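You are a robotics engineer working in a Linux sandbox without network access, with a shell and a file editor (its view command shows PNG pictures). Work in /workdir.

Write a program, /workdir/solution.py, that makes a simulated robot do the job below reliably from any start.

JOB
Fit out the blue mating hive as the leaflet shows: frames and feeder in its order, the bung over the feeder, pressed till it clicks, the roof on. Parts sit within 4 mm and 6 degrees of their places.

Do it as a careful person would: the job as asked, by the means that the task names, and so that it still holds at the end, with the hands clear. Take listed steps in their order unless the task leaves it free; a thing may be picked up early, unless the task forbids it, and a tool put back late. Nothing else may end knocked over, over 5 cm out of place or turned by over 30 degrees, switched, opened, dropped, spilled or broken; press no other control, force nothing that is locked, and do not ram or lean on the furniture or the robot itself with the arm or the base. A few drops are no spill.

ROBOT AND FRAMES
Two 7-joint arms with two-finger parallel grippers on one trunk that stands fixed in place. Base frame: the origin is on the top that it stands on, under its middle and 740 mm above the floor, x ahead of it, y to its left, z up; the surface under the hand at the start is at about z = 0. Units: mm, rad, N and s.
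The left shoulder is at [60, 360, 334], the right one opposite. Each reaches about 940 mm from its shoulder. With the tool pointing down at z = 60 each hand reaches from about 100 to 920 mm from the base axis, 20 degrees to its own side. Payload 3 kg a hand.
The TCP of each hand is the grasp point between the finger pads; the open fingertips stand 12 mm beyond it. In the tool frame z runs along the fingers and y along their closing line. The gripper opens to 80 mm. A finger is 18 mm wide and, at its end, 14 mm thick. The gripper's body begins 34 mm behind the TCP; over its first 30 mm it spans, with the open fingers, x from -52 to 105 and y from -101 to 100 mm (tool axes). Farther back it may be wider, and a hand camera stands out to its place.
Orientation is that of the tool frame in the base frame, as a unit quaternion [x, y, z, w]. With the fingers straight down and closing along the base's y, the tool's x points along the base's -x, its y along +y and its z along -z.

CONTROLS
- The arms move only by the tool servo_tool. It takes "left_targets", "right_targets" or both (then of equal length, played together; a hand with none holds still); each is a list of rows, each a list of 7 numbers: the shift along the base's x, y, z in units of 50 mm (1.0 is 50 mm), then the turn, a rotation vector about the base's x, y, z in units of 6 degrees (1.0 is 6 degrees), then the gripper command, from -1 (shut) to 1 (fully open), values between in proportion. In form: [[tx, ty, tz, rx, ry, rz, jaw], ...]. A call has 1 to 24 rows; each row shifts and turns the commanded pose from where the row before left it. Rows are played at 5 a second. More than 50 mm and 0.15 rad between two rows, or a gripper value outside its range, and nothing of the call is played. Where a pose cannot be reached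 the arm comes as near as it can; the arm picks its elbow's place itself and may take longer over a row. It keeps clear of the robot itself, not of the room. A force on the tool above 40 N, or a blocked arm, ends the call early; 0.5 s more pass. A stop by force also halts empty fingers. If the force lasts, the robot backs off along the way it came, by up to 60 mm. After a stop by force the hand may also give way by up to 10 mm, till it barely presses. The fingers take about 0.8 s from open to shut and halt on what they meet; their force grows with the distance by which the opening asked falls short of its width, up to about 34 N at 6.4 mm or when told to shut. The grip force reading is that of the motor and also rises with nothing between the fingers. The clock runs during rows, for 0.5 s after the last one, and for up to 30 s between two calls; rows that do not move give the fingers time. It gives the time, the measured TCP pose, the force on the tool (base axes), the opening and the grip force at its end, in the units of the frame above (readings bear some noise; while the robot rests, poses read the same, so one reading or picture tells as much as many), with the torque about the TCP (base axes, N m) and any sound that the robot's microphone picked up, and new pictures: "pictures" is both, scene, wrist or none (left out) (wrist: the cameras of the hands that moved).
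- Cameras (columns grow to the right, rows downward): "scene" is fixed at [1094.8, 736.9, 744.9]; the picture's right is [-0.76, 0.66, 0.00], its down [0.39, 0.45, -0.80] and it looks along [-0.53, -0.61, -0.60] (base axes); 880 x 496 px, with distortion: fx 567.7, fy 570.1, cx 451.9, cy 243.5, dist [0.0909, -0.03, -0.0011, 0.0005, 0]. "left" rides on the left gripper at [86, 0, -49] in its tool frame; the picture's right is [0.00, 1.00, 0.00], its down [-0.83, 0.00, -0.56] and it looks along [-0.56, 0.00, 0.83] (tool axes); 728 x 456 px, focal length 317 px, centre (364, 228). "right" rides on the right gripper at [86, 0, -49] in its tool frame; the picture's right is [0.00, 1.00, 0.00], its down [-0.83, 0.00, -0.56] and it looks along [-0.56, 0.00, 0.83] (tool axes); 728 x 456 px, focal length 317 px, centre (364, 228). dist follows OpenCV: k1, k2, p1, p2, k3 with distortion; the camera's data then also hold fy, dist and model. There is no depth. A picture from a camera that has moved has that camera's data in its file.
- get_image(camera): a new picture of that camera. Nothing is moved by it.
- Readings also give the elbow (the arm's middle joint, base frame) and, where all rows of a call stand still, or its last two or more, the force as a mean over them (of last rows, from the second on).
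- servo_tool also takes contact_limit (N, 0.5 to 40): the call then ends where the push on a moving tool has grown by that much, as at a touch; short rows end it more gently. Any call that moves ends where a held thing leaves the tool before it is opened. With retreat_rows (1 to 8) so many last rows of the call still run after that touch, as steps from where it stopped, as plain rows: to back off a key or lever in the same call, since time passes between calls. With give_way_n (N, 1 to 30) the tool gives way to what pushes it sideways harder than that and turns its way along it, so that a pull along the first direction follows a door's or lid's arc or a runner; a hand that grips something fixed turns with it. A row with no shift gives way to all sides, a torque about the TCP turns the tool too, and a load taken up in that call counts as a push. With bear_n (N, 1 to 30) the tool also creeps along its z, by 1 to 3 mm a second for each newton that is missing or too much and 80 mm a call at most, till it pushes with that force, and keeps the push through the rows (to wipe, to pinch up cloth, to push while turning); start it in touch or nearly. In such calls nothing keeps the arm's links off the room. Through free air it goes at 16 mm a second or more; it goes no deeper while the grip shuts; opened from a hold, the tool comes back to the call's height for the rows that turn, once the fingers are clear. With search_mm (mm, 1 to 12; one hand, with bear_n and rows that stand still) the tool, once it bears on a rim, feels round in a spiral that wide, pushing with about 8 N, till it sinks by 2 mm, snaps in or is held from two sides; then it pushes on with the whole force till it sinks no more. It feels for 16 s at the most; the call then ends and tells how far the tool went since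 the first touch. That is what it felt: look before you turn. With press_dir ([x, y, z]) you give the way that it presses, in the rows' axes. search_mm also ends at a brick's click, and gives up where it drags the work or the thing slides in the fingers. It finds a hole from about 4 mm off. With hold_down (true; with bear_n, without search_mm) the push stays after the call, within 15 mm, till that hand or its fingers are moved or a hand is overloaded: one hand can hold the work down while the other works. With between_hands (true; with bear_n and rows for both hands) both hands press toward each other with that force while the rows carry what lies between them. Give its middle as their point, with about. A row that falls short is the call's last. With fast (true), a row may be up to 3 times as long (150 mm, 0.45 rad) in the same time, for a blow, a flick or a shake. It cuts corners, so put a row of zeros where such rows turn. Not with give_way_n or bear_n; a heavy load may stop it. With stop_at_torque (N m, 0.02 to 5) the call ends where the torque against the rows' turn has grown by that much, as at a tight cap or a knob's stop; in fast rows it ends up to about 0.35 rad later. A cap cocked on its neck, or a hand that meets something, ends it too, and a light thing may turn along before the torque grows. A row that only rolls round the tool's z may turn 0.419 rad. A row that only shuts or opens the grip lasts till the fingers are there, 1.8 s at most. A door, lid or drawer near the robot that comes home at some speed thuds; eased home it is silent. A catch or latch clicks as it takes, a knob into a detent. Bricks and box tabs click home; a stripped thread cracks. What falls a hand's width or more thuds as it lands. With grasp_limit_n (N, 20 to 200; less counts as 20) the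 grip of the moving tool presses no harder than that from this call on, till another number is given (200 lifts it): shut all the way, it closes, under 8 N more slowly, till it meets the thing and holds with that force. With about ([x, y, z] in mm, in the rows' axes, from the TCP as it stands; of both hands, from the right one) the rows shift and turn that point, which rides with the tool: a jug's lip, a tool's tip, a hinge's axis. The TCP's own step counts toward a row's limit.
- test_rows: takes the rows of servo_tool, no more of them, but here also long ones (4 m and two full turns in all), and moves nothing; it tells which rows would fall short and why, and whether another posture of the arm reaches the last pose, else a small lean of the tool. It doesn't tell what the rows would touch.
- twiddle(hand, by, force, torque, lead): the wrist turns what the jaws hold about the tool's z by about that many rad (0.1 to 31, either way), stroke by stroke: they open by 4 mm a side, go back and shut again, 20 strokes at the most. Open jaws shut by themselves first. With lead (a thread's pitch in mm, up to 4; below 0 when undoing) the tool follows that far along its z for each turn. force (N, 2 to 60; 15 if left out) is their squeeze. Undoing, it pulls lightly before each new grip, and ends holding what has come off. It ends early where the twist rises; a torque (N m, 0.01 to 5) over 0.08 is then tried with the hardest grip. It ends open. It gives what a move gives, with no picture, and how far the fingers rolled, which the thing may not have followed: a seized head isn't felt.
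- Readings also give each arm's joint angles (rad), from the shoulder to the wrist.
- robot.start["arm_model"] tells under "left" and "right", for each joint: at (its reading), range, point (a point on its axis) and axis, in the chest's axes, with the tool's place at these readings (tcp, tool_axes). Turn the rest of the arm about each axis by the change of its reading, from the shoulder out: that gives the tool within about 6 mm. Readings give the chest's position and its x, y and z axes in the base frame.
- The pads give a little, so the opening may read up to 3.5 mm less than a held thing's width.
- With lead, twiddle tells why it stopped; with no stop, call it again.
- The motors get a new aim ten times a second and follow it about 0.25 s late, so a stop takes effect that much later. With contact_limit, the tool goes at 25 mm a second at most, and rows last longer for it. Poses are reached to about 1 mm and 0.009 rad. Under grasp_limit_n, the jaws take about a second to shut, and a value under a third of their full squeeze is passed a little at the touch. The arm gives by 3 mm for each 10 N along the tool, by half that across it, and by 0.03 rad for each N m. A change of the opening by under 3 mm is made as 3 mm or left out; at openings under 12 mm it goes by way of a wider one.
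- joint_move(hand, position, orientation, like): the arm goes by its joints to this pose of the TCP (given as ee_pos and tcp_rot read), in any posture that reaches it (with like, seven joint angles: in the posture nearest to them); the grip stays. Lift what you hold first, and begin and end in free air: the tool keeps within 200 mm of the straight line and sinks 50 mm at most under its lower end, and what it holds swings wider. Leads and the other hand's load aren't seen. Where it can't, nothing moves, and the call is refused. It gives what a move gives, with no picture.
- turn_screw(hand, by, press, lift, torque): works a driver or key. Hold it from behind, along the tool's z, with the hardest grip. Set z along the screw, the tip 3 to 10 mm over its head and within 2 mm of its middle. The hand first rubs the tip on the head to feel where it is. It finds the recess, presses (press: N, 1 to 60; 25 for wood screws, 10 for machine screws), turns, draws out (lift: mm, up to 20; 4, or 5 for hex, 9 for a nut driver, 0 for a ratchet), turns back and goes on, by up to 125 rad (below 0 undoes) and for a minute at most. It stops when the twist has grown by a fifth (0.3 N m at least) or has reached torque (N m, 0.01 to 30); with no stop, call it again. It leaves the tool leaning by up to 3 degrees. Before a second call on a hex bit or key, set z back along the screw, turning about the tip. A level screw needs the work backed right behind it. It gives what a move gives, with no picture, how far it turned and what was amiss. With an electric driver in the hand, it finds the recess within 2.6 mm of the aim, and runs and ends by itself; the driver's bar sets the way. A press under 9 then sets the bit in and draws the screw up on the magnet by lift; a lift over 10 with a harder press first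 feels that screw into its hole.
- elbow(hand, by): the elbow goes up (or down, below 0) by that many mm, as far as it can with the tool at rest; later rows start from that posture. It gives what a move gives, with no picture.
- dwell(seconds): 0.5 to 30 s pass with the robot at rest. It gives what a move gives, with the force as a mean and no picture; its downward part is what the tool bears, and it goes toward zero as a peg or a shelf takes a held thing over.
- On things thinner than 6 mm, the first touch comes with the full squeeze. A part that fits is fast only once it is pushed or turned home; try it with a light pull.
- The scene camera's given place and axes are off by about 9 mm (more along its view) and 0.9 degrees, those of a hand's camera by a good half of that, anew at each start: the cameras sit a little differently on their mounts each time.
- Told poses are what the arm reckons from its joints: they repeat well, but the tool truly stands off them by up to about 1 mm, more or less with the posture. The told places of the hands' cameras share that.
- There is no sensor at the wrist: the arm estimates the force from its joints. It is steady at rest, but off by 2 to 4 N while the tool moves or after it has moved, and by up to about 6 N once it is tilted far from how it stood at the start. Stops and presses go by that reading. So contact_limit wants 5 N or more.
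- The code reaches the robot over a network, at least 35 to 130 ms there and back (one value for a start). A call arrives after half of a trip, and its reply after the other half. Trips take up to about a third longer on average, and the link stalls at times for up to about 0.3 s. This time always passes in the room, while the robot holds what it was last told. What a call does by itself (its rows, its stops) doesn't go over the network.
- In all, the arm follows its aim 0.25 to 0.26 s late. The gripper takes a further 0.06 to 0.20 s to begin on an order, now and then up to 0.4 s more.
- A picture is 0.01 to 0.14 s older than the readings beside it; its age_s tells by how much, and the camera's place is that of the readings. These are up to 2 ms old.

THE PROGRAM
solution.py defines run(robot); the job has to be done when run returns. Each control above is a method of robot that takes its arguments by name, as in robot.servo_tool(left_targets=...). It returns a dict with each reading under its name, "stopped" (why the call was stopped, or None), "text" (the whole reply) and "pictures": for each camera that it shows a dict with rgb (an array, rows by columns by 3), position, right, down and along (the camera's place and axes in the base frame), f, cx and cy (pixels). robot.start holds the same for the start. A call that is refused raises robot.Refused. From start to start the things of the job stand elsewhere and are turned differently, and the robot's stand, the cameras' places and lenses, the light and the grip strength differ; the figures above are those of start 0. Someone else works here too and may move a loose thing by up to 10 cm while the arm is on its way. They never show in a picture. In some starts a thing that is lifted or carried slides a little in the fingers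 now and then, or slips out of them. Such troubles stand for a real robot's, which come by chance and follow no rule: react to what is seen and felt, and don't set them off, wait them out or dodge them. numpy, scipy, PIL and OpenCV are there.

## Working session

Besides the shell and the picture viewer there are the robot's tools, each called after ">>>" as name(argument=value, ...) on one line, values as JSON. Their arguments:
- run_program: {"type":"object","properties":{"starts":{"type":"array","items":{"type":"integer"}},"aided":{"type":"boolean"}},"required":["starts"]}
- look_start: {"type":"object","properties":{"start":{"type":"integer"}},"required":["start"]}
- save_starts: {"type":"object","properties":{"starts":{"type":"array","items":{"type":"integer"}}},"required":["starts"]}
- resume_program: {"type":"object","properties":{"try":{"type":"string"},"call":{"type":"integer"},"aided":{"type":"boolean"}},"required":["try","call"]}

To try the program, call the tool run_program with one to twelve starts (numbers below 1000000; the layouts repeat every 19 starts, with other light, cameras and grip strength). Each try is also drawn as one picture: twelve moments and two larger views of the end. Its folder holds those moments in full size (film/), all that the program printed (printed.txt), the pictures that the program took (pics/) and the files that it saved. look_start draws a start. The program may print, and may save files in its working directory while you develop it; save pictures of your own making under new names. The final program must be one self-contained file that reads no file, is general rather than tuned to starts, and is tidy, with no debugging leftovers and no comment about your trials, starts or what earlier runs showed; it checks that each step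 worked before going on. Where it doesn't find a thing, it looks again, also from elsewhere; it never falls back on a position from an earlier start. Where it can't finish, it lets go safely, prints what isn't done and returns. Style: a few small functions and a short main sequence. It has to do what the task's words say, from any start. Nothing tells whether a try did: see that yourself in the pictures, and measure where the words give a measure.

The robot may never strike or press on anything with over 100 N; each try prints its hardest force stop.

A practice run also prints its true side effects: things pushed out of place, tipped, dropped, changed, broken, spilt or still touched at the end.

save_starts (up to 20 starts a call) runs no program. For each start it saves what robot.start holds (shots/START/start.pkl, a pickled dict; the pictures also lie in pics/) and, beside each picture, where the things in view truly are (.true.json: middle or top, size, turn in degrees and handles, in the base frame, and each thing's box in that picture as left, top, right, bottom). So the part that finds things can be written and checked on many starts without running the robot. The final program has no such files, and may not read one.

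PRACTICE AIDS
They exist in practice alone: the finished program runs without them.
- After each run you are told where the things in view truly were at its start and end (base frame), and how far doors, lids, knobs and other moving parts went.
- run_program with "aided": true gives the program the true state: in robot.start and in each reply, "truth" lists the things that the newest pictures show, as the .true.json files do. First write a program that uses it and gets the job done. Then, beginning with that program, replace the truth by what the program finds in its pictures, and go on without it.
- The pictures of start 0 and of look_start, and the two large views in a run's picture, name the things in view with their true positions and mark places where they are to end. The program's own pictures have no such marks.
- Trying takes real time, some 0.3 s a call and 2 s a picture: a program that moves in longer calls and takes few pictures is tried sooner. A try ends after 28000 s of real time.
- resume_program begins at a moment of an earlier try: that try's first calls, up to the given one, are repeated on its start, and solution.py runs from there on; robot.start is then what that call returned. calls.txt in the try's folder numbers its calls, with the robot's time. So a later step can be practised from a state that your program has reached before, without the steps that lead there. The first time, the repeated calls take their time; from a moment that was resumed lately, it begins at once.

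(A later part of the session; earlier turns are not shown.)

```bash
cd /workdir; wc -l src/*.py; cat src/s4_arm.py
```

```text
  184 src/s1_geom.py
  222 src/s2_parts.py
  231 src/s3_see.py
  136 src/s4_arm.py
  595 src/s5_job.py
 1368 total


# ---------------------------------------------------------------- moving

POSTURE = [0, 0, 0, 2.2, 0, 1, 0]    # joint angles with the elbow up


class Arm:
    """One arm with its camera. All moves start from T, the pose that it last read."""

    def __init__(self, robot, name):
        self.robot, self.name, self.side = robot, name, 1 if name == 'left' else -1
        self.shoulder = np.array([60, 360 * self.side, 334])
        self.home = self.post(43, 355)
        self.jaw, self.load, self.handle, self.clicked = 1., None, None, False
        self.read(robot.start)
        picture = robot.start['pictures'][name]
        eye = pose(*picture['position'])
        eye[:3, :3] = Rotation.from_matrix(np.transpose([picture[k] for k in ('right', 'down', 'along')])).as_matrix()
        self.mount, self.slack = inv(self.T) @ eye, (8, .6)

    def read(self, reply):
        self.opening, self.joints = reply[f'{self.name}_gripper_width'], reply[f'{self.name}_joint angles']
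        self.clicked |= any(sound in str(reply.get('heard')) for sound in ('snap', 'click'))
        self.T = pose(*reply[f'{self.name}_ee_pos'])
        self.T[:3, :3] = Rotation.from_quat(reply[f'{self.name}_tcp_rot']).as_matrix()

    def look(self):
        picture = self.robot.get_image(camera=self.name)['pictures'][self.name]
        return View(picture, self.T, self.mount, self.opening, self.slack)

    def bearing(self, point):
        return np.degrees(np.arctan2(point[1] - self.shoulder[1], point[0] - self.shoulder[0]))

    def easy_yaw(self, point):
        """The yaw that puts the last joint in the middle of its range."""
        return self.bearing(point) - 45 * self.side

    def ease(self, T):
        """How far a pose lies within the arm's reach (mm) and the wrist's range (degrees)."""
        x, y, z = apply(inv(T), self.shoulder)
        span = np.hypot(np.hypot(x, y) - 88, z + 207)
        return min(708 - span, span - 185, 160 - abs(wrap(tool_angles(T)[0] - self.easy_yaw(T[:3, 3]))))

    def wrist(self, T):
        """Points on the wrist, which stands out from the tool's axis toward the shoulder."""
        x, y, _ = apply(inv(T), self.shoulder)
        return apply(T @ pose(z=-207, yaw=np.degrees(np.arctan2(y, x))), WRIST.points)

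    def post(self, outward, distance):
        """A pose high above all things, at an angle and a distance from the shoulder."""
        return pose(*self.shoulder[:2], 0, outward * self.side) @ tool(distance, 0, 450, -45 * self.side)

    def aimed(self, target, distance, yaw, lean):
        """The pose from which the camera looks at a point."""
        T = tool(0, 0, 0, yaw, lean)
        T[:3, 3] = target - apply(T @ self.mount, [0, 0, distance])
        return T

    def line(self, start, goal, step, turn=8.):
        """Poses from start to goal; large turns go the way that the wrist can follow."""
        first, last = tool_angles(start), tool_angles(goal)
        change = wrap(last[0] - first[0])
        if abs(change) > 15:
            now = self.bearing(self.T[:3, 3]) + self.side * np.degrees(self.joints[6])
            easy = self.easy_yaw(goal[:3, 3])
            change = easy + wrap(last[0] - easy) - now - wrap(first[0] - now)
        begin = np.r_[start[:3, 3], first]
        way = np.r_[goal[:3, 3] - start[:3, 3], change, last[1:] - first[1:]]
        count = int(max(norm(way[:3]) / step, abs(way[3:]).sum() / turn)) + 1
        return [tool(*(begin + way * k / count)) for k in range(1, count + 1)]

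    def play(self, poses, **options):
        """Goes through the poses; tells whether nothing stopped it."""
        rows = [[*(step_between(A, B) / np.repeat((50, 6), 3)).tolist(), self.jaw]
                for A, B in zip([self.T, *poses], poses)]
        for k in range(0, len(rows), 24):
            reply = self.robot.servo_tool(**{f'{self.name}_targets': rows[k:k + 24]}, **options)
            self.read(reply)
            if self.load and self.opening < self.handle.width - 4:
                part, self.load = self.load, None
                part.put(part.T)
                part.astray = True
                raise Setback(f'the {part.name} slipped out')
            if reply['stopped']:
                return False
        return True

    def follow(self, poses, **options):
        if not self.play([*poses, poses[-1]], **options) or not close(self.T, poses[-1], 15, 5):
            raise Setback(f'the {self.name} arm was held up')

    def move(self, goal, step=30):
        self.follow(self.line(self.T, goal, step))

    def feel(self, goal, step, force=9):
        """Moves in short steps till the goal or a touch; tells how far it is from the goal."""
        self.play(self.line(self.T, goal, step), contact_limit=force)
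        return norm(goal[:3, 3] - self.T[:3, 3])

    def untwist(self):
        """Brings the joints into their usual posture; the tool ends where it is."""
        with suppress(self.robot.Refused):
            self.read(self.robot.joint_move(hand=self.name, position=self.T[:3, 3].tolist(), like=POSTURE,
                                            orientation=Rotation.from_matrix(self.T[:3, :3]).as_quat().tolist()))

    def set_opening(self, opening):
        self.jaw = opening / 40 - 1

    def fingers(self, opening):
        self.set_opening(opening)
        self.play([self.T])

    def travel(self, goal, kit):
        """Goes up, across at the least height that clears all things, and down."""
        part = self.load
        load = [apply(part.local @ pose(z=-z), np.r_[part.shape.points, part.shape.corners])
                for z in (0, .7 * part.droop)] if part else []
        points = np.vstack([HAND.points, finger_points(self.opening), *load])
        sweep = [self.T, *self.line(self.T, goal, 18, 6)]

        def over(poses, height):
            return [raised(T, max(0, height - T[2, 3])) for T in poses]

        def clear(height):
            swept = np.vstack([np.r_[apply(T, points), self.wrist(T)] for T in over(sweep, height)])
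            return swept[:, 2].min() > 22 and kit.room(swept, part) > 16

        step, turn = (45, 8) if part else (60, 14)
        across = over([self.T, *self.line(self.T, goal, step, turn)], bisect(range(500), False, key=clear))
        self.follow([*self.line(self.T, across[0], step), *across, across[-1], *self.line(across[-1], goal, 35)],
                    fast=not part)


def finger_points(opening):
    return np.vstack([apply(pose(yaw=turn) @ pose(y=opening / 2), FINGERTIP.points) for turn in (0, 180)])
```

```bash
cd /workdir; cat src/s5_job.py
```

```text
# ---------------------------------------------------------------- finding things

LOOSE = (5, 5, 2, 1, 1, 5)            # spreads of a pose: of a thing that was roughly seen,
ASKEW = (5, 5, 4, 7, 7, 5)            # of one that may lean on something,
STANDING = (8, 8, .2, .05, .05, 3)    # of the hive on the table,
KNOWN = (2, 2, .6, .12, .12, .8)      # of a thing that was seen from near by,
PLACED = (1.5, 1, 1.5, 1, 1, 3)       # of a part that was let go in its host,
HELD = (1.5, .1, 1, .15, 1, .12)      # and of a part between the fingers, in the tool's axes
NEAR, FAR = (8, 5, 3, 2), (22, 14, 8, 5, 3, 2)
LOOKOUTS = [(x, y, 470) for x in (540, 400) for y in (150, 520, -250)]


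class Bench:
    """Both arms and the kit. One arm works at a time; the other waits at its side."""

    def __init__(self, robot):
        self.arms = [Arm(robot, 'left'), Arm(robot, 'right')]
        self.kit = Kit()

    def park(self, arm):
        if not close(arm.T, arm.home, 30, 30):
            arm.travel(arm.home, self.kit)

    def send(self, arm, goal):
        """Takes an empty hand to a pose; an arm that was parked or is twisted first gets its usual posture."""
        self.park(self.arms[arm is self.arms[0]])
        if close(arm.T, arm.home, 30, 30) or abs(arm.joints[0]) > 1.7:
            arm.travel(arm.post(0, np.clip(norm(goal[:2, 3] - arm.shoulder[:2]), 400, 550)), self.kit)
            arm.untwist()
        arm.travel(goal, self.kit)

    def look_down(self, x, y, distance=380, arm=None):
        """A view of a place on the table from above."""
        arm = arm or self.arms[int(y < -60)]
        poses = [arm.aimed((x, y, 0), distance, yaw, lean) for lean in (30, 15, 0) for yaw in (0, -60 * arm.side)]
        arm.set_opening(80)
        self.send(arm, max(poses, key=lambda T: min(arm.ease(T), 15)))
        return arm.look()


def best(marked):
    return max(marked, key=lambda pair: pair[0], default=(0, None))


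def rate(kit, views, thing, T, sigma=LOOSE, reaches=(5, 3, 2)):
    """Fits a thing near the pose T; gives a mark from 0 to 1 and the fitted pose."""
    (shape, lie), blockers = thing.form(T), kit.placed(thing)
    guess = Guess(shape, T @ inv(lie), sigma)
    fit(views, [guess], blockers, reaches)
    if any(norm(at[:3, 3] - guess.T[:3, 3]) < 8 and other.colour == shape.colour for other, at in blockers):
        return 0, T
    probes = apply(guess.T, top_probes(shape)[0])
    looks = [(1 + tint(view, shape, guess.T, blockers)) / 2
             * min(1, .5 + .6 * view.shows(probes, view.eye, blockers).mean()) for view in views]
    return guess.support * np.mean(looks), guess.T @ lie


def candidates(kit, view, thing):
    """Poses at which a thing that stands on its mat may be in this view."""
    if thing in kit.frames[:-1]:
        return [kit.frames[-1].T @ pose(40 * k) for k in range(-5, 6)]
    heights = [thing.floor + error for error in ((0, -12, 12) if view.slack[0] > 1 else (0,))]
    found = [T for z in heights for T in search(view, thing.shape, z, view.area, thing.turn, 5)]
    if thing is kit.stand:
        for T in search(view, BUNG, kit.bung.floor, view.area, 1, 3):
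            found += search(view, STAND, 0, T[:2, 3:] + (-60, 60), 360, 2)
    if thing in (kit.stand, kit.crown):
        found += [T @ pose(yaw=180) for T in found]
    if thing is kit.bung:
        found.append(kit.stand.T @ pose(-50, 0, thing.floor))
    return found


def spot(kit, views, thing):
    return best(rate(kit, [view], thing, T) for view in views for T in candidates(kit, view, thing))


def look_again(bench, T):
    """A view of a place from one side."""
    x, y, z = T[:3, 3]
    return bench.look_down(x, y + 110 * np.sign(y - 200), 360)


def find(bench, thing, views):
    """Finds a thing in the given views or from other places; a doubtful match gets a closer look."""
    for views in chain([views], ([bench.look_down(*place)] for place in LOOKOUTS)):
        mark, T = spot(bench.kit, views, thing)
        if .45 < mark < .74:
            again, other = spot(bench.kit, [look_again(bench, T)], thing)
            mark, T = (mark + again) / 2 + .12 if again and close(T, other, 6, 360) else again, other
        if mark > .66:
            return thing.put(T)
    raise Setback(f'the {thing.name} is not to be seen')


def sightings(kit, view, part, place):
    """The best matches for a part that may lie in any way, on the table or on things, about a place."""
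    area = np.reshape(place[:2], (2, 1)) + (-200, 200)
    found = [part.T, part.flat(), *(part.outside(seat, 0) for seat in part.seats())]
    found += search(view, part.shape, part.floor, area, part.turn, 4)
    for (shape, lie), ground in product(part.forms(), (5, 60, 158)):
        turn = part.turn if shape is part.shape else 360
        found += [T @ lie for T in search(view, shape, ground - shape.corners[:, 2].min(), area, turn, 3)]
    if part is kit.crown:
        found += [T @ pose(yaw=180) for T in found]
    matches = sorted((rate(kit, [view], part, T) for T in found), key=lambda match: -match[0])
    of_each_form = {part.form(T)[0]: (mark, T) for mark, T in matches[:2:-1]}
    return [*matches[:3], *of_each_form.values()]


def triangulate(kit, views, part, starts):
    """Fits a part in views from two sides, which tell how high it lies and how it leans."""
    mark, T = best(rate(kit, views, part, T, LOOSE, reaches) for T in starts for reaches in (NEAR, FAR))
    mark, middle = mark + .04, part.shape.middle
    starts = [*starts, T @ pose(*middle, pitch=180) @ pose(*-middle)]
    for _ in range(2):
        pivot = pose(*apply(T, middle))
        tipped = [pivot @ pose(pitch=pitch, roll=roll) @ inv(pivot) @ T
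                  for pitch, roll in ((0, 0), (18, 0), (-18, 0), (0, 18), (0, -18))]
        mark, T = best([(mark, T), *(rate(kit, views, part, T, ASKEW, (12, *NEAR)) for T in [*tipped, *starts])])
        starts = []
    return mark, T


def track_down(bench, part):
    """Finds a part that was moved or has fallen: where it was last known to be, else all over the table."""
    for place, enough in zip([part.T[:2, 3], *LOOKOUTS], chain([.65], repeat(.73))):
        first = bench.look_down(*place)
        matches = sightings(bench.kit, first, part, place)
        mark, T = matches[0]
        if mark > .4:
            second = look_again(bench, T)
            matches += sightings(bench.kit, second, part, T[:2, 3])
            mark, T = triangulate(bench.kit, [first, second], part, [T for _, T in matches])
        if mark > enough:
            part.astray = False
            return part.put(unspun(T) if part.turn == 1 else T)
    raise Setback(f'the {part.name} is not to be seen')


def measure(kit, view, thing, starts, sigma=LOOSE):
    """Fits a thing that is expected near one of these poses; gives the share of its edges found and the pose."""
    fits, shifts = [], [(0, 0, NEAR), (0, 0, FAR), (7, 0, NEAR), (-7, 0, NEAR), (0, 7, NEAR), (0, -7, NEAR)]
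    for (x, y, reaches), T in product(shifts, starts):
        guess = Guess(thing.shape, pose(x, y) @ T, sigma, pose(*T[:3, 3]))
        fit([view], [guess], kit.placed(thing), reaches)
        fits.append((guess.support + guess.clarity, guess))
        if guess.support > .85 and len(fits) > len(starts):
            break
    guess = best(fits)[1]
    return guess.support, guess.T


def refresh(bench, thing, arm=None):
    """Measures a thing that lies flat anew."""
    view = bench.look_down(*thing.T[:2, 3], 420, arm)
    support, T = measure(bench.kit, view, thing, [thing.flat()], STANDING)
    if support > .65:
        thing.put(T)
    else:
        find(bench, thing, [view])


def calibrate(bench, arm, overview):
    """Measures how the camera truly sits on the hand, from views of the hive from several sides."""
    hive, views = bench.kit.hive, [overview]
    middle = apply(hive.T, [0, 0, 100])
    for turn, wish in ((90, 0), (0, 25), (-90, -5)):
        poses = [arm.aimed(middle, 320, arm.easy_yaw(middle) + turn * arm.side, lean)
                 for lean in sorted(range(-25, 45, 5), key=lambda lean: abs(lean - wish))]
        bench.send(arm, max(poses, key=lambda T: min(arm.ease(T), 25)))
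        views.append(arm.look())

    def trial(offset, turn):
        mount = arm.mount @ pose(z=offset[2])
        for view in views:
            view.eye = view.tool @ mount
        guess = Guess(hive.shape, pose(*hive.T[:2, 3] + offset[:2], hive.floor, heading(hive.T) + turn), STANDING)
        mount = mount @ fit(views, [guess], reaches=(16, 10, 6, 4, 3, 2))
        return 2 * guess.found - guess.sought, (guess, mount)

    spread = np.diag([9, 9, 14])
    for offsets in ([(0, 0, 0)], [*spread, *-spread], [*spread, *-spread]):
        guess, arm.mount = best(trial(offset, turn) for offset in offsets for turn in (0, 180))[1]
        hive.put(guess.T)
        if guess.support > .85:
            break
    if guess.support < .7:
        raise Setback(f'the {arm.name} camera could not be calibrated')
    overview.eye = overview.tool @ arm.mount
    arm.slack = overview.slack = (.5, .15)


def survey(bench):
    """Calibrates both cameras and finds all things."""
    kit, views = bench.kit, []
    for arm, y in zip(bench.arms[::-1], (-230, 340)):
        arm.travel(arm.aimed((510, y, 0), 540, 0, 30), kit)
        views.append(arm.look())
    find(bench, kit.hive, views)
    for arm, view in zip(bench.arms[::-1], views):
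        calibrate(bench, arm, view)
    for thing in (kit.stand, kit.frames[-1], *kit.parts):
        if thing.local is None:
            find(bench, thing, views)
    kit.mat = apply(kit.slide.T, SLIDE.middle)[:2]
    for frame in kit.frames:
        kit.things.append(Thing('rack', RACK_BAY, 0, 180))
        kit.things[-1].put(frame.T)


# ---------------------------------------------------------------- taking and putting

def room_about(kit, part, points):
    """How far points keep from other things. Over a fallen part the hand leans far, so it also shuns the leaflet."""
    return min(kit.room(points, part), 30 if part.upright() else (points @ (1, 0, .33)).min() - 340)


def hand_room(kit, part, handle, T):
    """How much room the hand has at this pose; the fingers need less than its body."""
    body, tips = apply(T, HAND.points), apply(T, finger_points(handle.opening))
    return min(room_about(kit, part, body), kit.room(tips, part) + 8, body[:, 2].min() - 10, tilt(T) - 115)


def canted(angle):
    """A sideways tilt of the tool about its pads."""
    return pose(z=8) @ pose(roll=angle) @ pose(z=-8)


def levelled(T):
    """The tool turned so that it closes along a level line; a part that leans sideways follows the fingers."""
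    return T @ canted(tool_angles(T)[2])


def plan(bench, part, handles, goals):
    """The best way to take a part to one of the goals, each a list of poses: (arm, handle, hold, cant), its index."""
    kit, choices = bench.kit, []
    handles = [handle for handle in handles if (handle.fallen or part.shape) is part.form(part.T)[0]]
    for handle, (dislike, hold) in ((handle, hold) for handle in handles for hold in handle.holds()):
        starts = {cant: levelled(part.T @ hold) @ canted(cant) for cant in handle.cants}
        rooms = {cant: hand_room(kit, part, handle, T) for cant, T in starts.items()}
        cant = max(rooms, key=lambda cant: min(rooms[cant], 7) - abs(cant) / 20)
        start = starts[cant]
        for k, goal in enumerate(goals if rooms[cant] > (0 if handle.fallen else 3) else []):
            room = min(rooms[cant], *(hand_room(kit, part, handle, T @ hold) for T in goal))
            way = step_between(part.T, goal[0])
            for arm in bench.arms if room > -4 else []:
                poses = start, raised(start, 60), *(T @ hold for T in goal)
                ease = min(min(arm.ease(T), 2 * room_about(kit, part, arm.wrist(T)) - 12) for T in poses)
                mark = 2 * min(room, 14) + min(ease, 30) - dislike - (norm(way[:2]) + norm(way[3:])) / 30
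                if ease > 0:
                    choices.append((mark + 5 * (arm.side > 0), ((arm, handle, hold, canted(cant)), k)))
    return best(choices)[1]


def confirm(bench, arm, part):
    """Measures a part from close by; tells whether it is about where it was expected."""
    view, expected = arm.look(), part.T
    starts = [expected, part.flat()] if part.upright() else [expected]
    support, T = measure(bench.kit, view, part, starts)
    if support < .7:
        support, T = best([(support + .05, T), measure(bench.kit, view, part, starts, ASKEW)])
    if support < .6:
        track_down(bench, part)
        return False
    part.put(T @ pose(yaw=heading(inv(T) @ expected)) if part.turn == 1 else T)
    return close(expected, part.T, 12, 8)


def take(bench, part, arm, handle, hold, cant):
    """Takes a part and lifts it; tells False where it has been moved."""
    arm.handle, arm.clicked = handle, False
    arm.set_opening(handle.opening)
    bench.send(arm, raised(levelled(part.T @ hold) @ cant, 60))
    if not confirm(bench, arm, part):
        return False
    grasp = levelled(part.T @ hold) @ cant
    arm.move(raised(grasp, 35))
    if arm.feel(grasp, 5) > (9 if handle.tips[2] < 3 else 3):    # low fingertips may land on a mat's edge
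        arm.move(raised(arm.T, 50))
        raise Setback(f'something is in the way of the {part.name}')
    arm.fingers(0)
    if abs(arm.opening - handle.width + .5) > 2.5:
        let_go(arm)
        raise Setback(f'the fingers missed the {part.name}')
    if part.home is None or handle.fallen or part.T[2, 3] < part.floor + 25:
        part.home = part.T
    arm.load = part
    part.put(arm.T @ centred(inv(arm.T @ inv(cant)) @ part.T, hold), arm)
    arm.follow([raised(arm.T, 5), *arm.line(raised(arm.T, 10), raised(levelled(arm.T), 24), 15, 6)])
    return True


def centred(grip, hold):
    """The part's pose in the tool's axes once the fingers have shut and squared it."""
    x, _, z, _, pitch, _ = step_between(np.eye(4), grip @ hold)
    return pose(x, 0, z, pitch=pitch) @ inv(hold)


def release(arm):
    if arm.load:
        arm.load.put(arm.load.T)
        arm.load = None
    arm.fingers(arm.handle.opening)


def let_go(arm):
    """Opens the fingers and lifts the hand off the part."""
    release(arm)
    arm.move(raised(arm.T, 60) @ pose(z=-10))


def set_down(bench, arm, part, goal):
    """Stands the held part at a pose, or on what it meets there."""
    target = goal @ inv(part.local)
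    arm.travel(raised(target, 25 + part.droop), bench.kit)
    above = arm.feel(raised(target, -1), 2.5, 7)
    if part.droop and above > 6:    # it hangs nose down, and lies flat as it is drawn backward
        arm.feel(pose(*goal[:3, 1] * -above) @ target, 2, 15)
    let_go(arm)


def shift(bench, part, *choices):
    """Lays a part at one of the poses in the first of these lists that has one within reach."""
    for _ in range(3):
        plans = ((plan(bench, part, part.handles, [[T] for T in goals]), goals) for goals in choices)
        (grip, k), goals = next((found for found in plans if found[0]), ((None, None), None))
        if not grip:
            break
        if take(bench, part, *grip):
            return set_down(bench, grip[0], part, goals[k])
    raise Setback(f'the {part.name} cannot be taken')


def free_places(kit, part, turn, yaws):
    """Poses for a part that is turned like this: on the slide's mat or, while that is taken, on the crown board."""
    spots = [(*kit.mat + (0, aside), 10) for aside in (0, 45, 90)]
    if part is not kit.slide and kit.slide.parent is None:
        spots = apply(kit.crown.T, [(-85, 0, 8), (75, 0, 8)])
    poses = (pose(*spot, yaw) @ part.shape.lying(turn) for spot, yaw in product(spots, yaws))
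    return [T for T in poses if kit.room(apply(raised(T, 8), part.shape.points), part) > 5]


def stand_up(bench, part):
    """Turns a fallen part upright, or from its back on its side. Where room is short, it is only brought out."""
    lie = part.form(part.T)[1]
    turn = (90 if tilt(lie) > 120 else 0) - tilt(lie)
    turned = (free_places(bench.kit, part, pose(pitch=turn + rest) @ lie, range(0, 360, 30)) for rest in (0, 15))
    moved = (free_places(bench.kit, part, lie, yaws) for yaws in ((0, -45, -90), range(45, 226, 45)))
    shift(bench, part, *turned, *moved)
    track_down(bench, part)


# ---------------------------------------------------------------- fitting

NUDGES = [(0, 0, 0), (.5, .8, 1), (-.5, -.8, -1), (-1, 1.2, 2), (1, -1.2, -2)]


def line_up(kit, arm, part):
    """Measures the held part and its host in one picture; tells whether the host is where it was."""
    view, trials = arm.look(), []
    slid = [Guess(part.shape, arm.T @ pose(x) @ part.local, HELD, arm.T) for x in (0, 3, -3, 6, -6)]
    for guess in slid:
        fit([view], [guess], (), (12, *NEAR))
    slid[0].score *= 1.06
    start = max(slid, key=lambda guess: guess.clarity)
    start = part.T if start is slid[0] or start.support < .55 else start.T
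    for sunk, looser in ((0, 1), (3, 1.5), (6, 1.5), (0, 4)):
        held = Guess(part.shape, raised(start, -sunk), np.multiply(HELD, looser), arm.T)
        host = Guess(part.host.shape, part.host.flat(), np.multiply(KNOWN, (looser, looser, 1, 1, 1, looser)))
        fit([view], [held, host], kit.placed(part, part.host), FAR if looser > 2 else (12, *NEAR))
        trials.append((held.support + host.support - looser / 25, (held, host)))
        if min(held.support, host.support) > .78:
            break
    held, host = best(trials)[1]
    if held.support < .53:
        arm.move(raised(arm.T, 40))
        raise Setback(f'the {part.name} has shifted in the fingers')
    part.put(held.T, arm)
    if host.support > .55:
        part.host.put(host.T, part.host.parent)
    return host.support > .55 or host.sought < 30


def enter_corner_first(arm, part, seat):
    """Lowers one corner of a snug board into its host, draws it into the host's corner and levels it."""
    corner = pose(*part.shape.corners.max(0)[:2])
    steps = (-3, 13, 2, 4), (-3, 3, 2, 4), (2.5, 3, 2, 4), (2.5, 3, 0, 4), (2.5, 3, 0, 0), (1, -1, 0, 0)
    poses = [part.outside(seat, height) @ corner @ pose(aside, aside, 0, 0, pitch, -roll) @ inv(part.local @ corner)
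             for aside, height, pitch, roll in steps]
    arm.move(poses[0])
    arm.play([T for A, B in pairwise(poses) for T in [*arm.line(A, B, 2.5, 1), B]], contact_limit=14)


def enter_straight(arm, part, seat, nudge):
    """Moves the part in along its way, aside by the nudge; a peg that meets the rim feels round for its hole."""
    def target(distance):
        aside = part.host.T[:3, :3] @ (nudge * (1 - np.abs(part.way)))
        return pose(*aside) @ part.outside(seat, distance) @ inv(part.local)

    arm.move(target(part.stops[1] - 3))
    arm.feel(target(max(part.depth - 8, part.short, 1)), 1.8, 8)
    if part.peg and part.distance(seat) > part.depth - 3:
        arm.play([arm.T] * 3, bear_n=8, search_mm=3, press_dir=[0, 0, -1])
        return
    for force in (9, 12):
        if part.short + 1.5 < part.distance(seat) < part.depth - 3:
            arm.feel(target(part.short - .5), 4 if part.depth > 30 else 1.5, force)


def insert(kit, arm, part, seat):
    """Brings the held part to its seat; where it is blocked, it backs off and lines up anew."""
    far, near = part.stops
    arm.travel(part.outside(seat, far) @ inv(part.local), kit)
    for nudge in NUDGES if line_up(kit, arm, part) else []:
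        arm.move(part.outside(seat, near) @ inv(part.local), 20)
        line_up(kit, arm, part)
        if part is kit.crown:
            enter_corner_first(arm, part, seat)
        else:
            enter_straight(arm, part, seat, nudge)
        if arm.clicked or part.distance(seat) < part.short + (2.5 if part.short else 4.5):
            return
    arm.move(part.outside(seat, far) @ inv(part.local), 20)
    raise Setback(f'the {part.name} does not find its seat')


def press(arm, bung, seat):
    """Presses the held bung down and lets go of it; tells whether it clicked."""
    arm.play([arm.T] * 8, bear_n=30, press_dir=[0, 0, -1])
    for step in (1, 2):
        if not arm.clicked:
            arm.play(arm.line(arm.T, raised(arm.T, -16), step))
    with suppress(Setback):    # after a press the hand ends lower than it aims
        let_go(arm)
    if arm.clicked:
        bung.put(bung.outside(seat, 0), bung.host)
    return arm.clicked


def push_home(bench, part, arm=None):
    """Pushes the end of a part's handle with the shut fingertips."""
    touch = raised(tool(0, part.shape.corners[:, 1].min() - 12, 2.5, 90, part.handles[0].leans[0]), 15)
    start = part.outside(part.seat, part.distance(part.seat) + 8) @ touch
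    if arm:
        release(arm)
        arm.move(start)
    else:
        arm = max(bench.arms, key=lambda arm: arm.ease(start))
        bench.send(arm, start)
    arm.fingers(0)
    arm.feel(part.outside(part.seat, -1) @ touch, 2, 12)
    arm.move(pose(*part.host.T[:3, :3] @ part.way * 10) @ arm.T)
    arm.move(raised(arm.T, 60))
    return seated(bench.kit, arm, part, part.seat)


def seated(kit, arm, part, seat):
    """Looks whether the part sits in its seat, and notes where it is."""
    view, guesses = arm.look(), []
    for distance in (0, 5, 10):
        own, host = Guess(part.shape, part.outside(seat, distance), PLACED), Guess(part.host.shape, part.host.T, KNOWN)
        fit([view], [own, host], kit.placed(part, part.host))
        guesses.append((own.support - distance / 150, (own, host)))
    own, host = best(guesses)[1]
    part.put(own.T)
    if own.support < .55:
        raise Setback(f'the {part.name} is not seen in its place')
    if host.support > .55:
        part.host.put(host.T, part.host.parent)
    return part.settle(3 if host.support > .55 else 8)


def clear_front(bench):
    """Makes room for the slide: the hive's front turned outward, the block on the crown board."""
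    kit = bench.kit
    hive, block, slide, crown = kit.hive, kit.block, kit.slide, kit.crown
    lane = np.mgrid[-85:86:10, -290:-100:10, 15:16].reshape(3, -1).T
    needed = np.vstack([lane, apply(block.seat @ pose(y=-block.short) @ block.hold(), HAND.points)])
    if abs(wrap(heading(hive.T) - 90)) > 20 or kit.room(apply(hive.T, needed), hive, block, slide) < -4:
        y = hive.T[1, 3]
        views = [bench.look_down(450, y + side, 450) for side in (-150, 120)]
        covered = covered_table(views, kit.placed(), ((270, 540), (y - 290, y + 290)))
        hand = apply(slide.T @ next(slide.handles[1].holds())[1], HAND.points)

        def free(T):
            room = min(kit.room(apply(T, needed), hive, block, slide) + 8, 3 * hive.shape.gap(T, covered),
                       kit.room(apply(T, hive.shape.corners), hive), hive.shape.gap(T, hand))
            return room - norm(T[:2, 3] - (400, y)) / 100

        places = (pose(x, y + dy, 0, 90) for x in range(360, 421, 5) for dy in range(-120, 121, 4))
        shift(bench, hive, [max(places, key=free)])
        refresh(bench, hive)
    if block.shape.gap(block.T, apply(hive.T, lane)) < 5:
        refresh(bench, crown)
        shift(bench, block, free_places(kit, block, block.form(block.T)[1], [90]))


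def plan_fitting(bench, part):
    goals = [[part.outside(seat, d) for d in (part.stops[0], part.short)] for seat in part.seats()]
    return plan(bench, part, part.handles[:1], goals)


def make_ready(bench, part):
    """Lays a part on the slide's mat, turned so that it can be taken with the hold that fits it in."""
    now, places = part.T, []
    for T in free_places(bench.kit, part, pose(), range(0, 181, 15)):
        part.put(T)
        if plan_fitting(bench, part):
            places.append(T)
    part.put(now)
    shift(bench, part, places)


def install(bench, part):
    """Takes a part to its seat and tells whether it sits there; False also where it was only made ready."""
    kit = bench.kit
    if part is not kit.bung and part.settle():
        return True
    if not part.upright():
        return stand_up(bench, part)
    if part.short:
        distance = part.distance(part.seat)
        if distance < part.depth - 3 and close(part.T, part.outside(part.seat, distance), 5, 8):
            return push_home(bench, part)
    if part is kit.slide:
        clear_front(bench)
    choice = plan_fitting(bench, part)
    if not choice and part.short:
        return make_ready(bench, part)
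    if not choice:
        raise Setback(f'the {part.name} cannot be taken')
    grip, k = choice
    arm, seat = grip[0], part.seats()[k]
    if part is kit.roof:
        refresh(bench, kit.hive, arm)
    if not take(bench, part, *grip):
        return False
    insert(kit, arm, part, seat)
    if part.short:
        return push_home(bench, part, arm)
    if part is kit.bung:
        return press(arm, part, seat)
    let_go(arm)
    return seated(kit, arm, part, seat)


def put_back(bench):
    """Stands what the hands hold where it was taken from or, failing that, on what lies beneath it."""
    for arm in bench.arms:
        if arm.load:
            with suppress(Setback):
                set_down(bench, arm, arm.load, arm.load.home)
        if arm.load:
            arm.feel(raised(arm.T, 15 - arm.T[2, 3]), 4, 7)
            let_go(arm)


def attempt(bench, part):
    """Installs a part; after a setback it looks for the hive and the part again and starts anew."""
    kit, troubles = bench.kit, Counter()
    for _ in range(10):
        try:
            if part.astray:
                put_back(bench)
                refresh(bench, kit.hive)
                for stray in filter(lambda other: other.astray, kit.parts[::-1]):
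                    track_down(bench, stray)
            if install(bench, part):
                return
        except Setback as trouble:
            troubles[str(trouble)] += 1
            if troubles[str(trouble)] > 3:
                raise
            print(f'Trying again, as {trouble}.')
            part.astray = True
    raise Setback(f'the {part.name} would not go into its place')


def run(robot):
    bench = Bench(robot)
    to_do = list(bench.kit.parts)
    try:
        survey(bench)
        while to_do:
            attempt(bench, to_do[0])
            to_do.pop(0)
    except (Setback, robot.Refused) as trouble:
        print(f'Stopped, as {trouble}. Not fitted:', ', '.join(part.name for part in to_do))
    with suppress(Setback, robot.Refused):
        put_back(bench)
        for arm in bench.arms:
            bench.park(arm)
```

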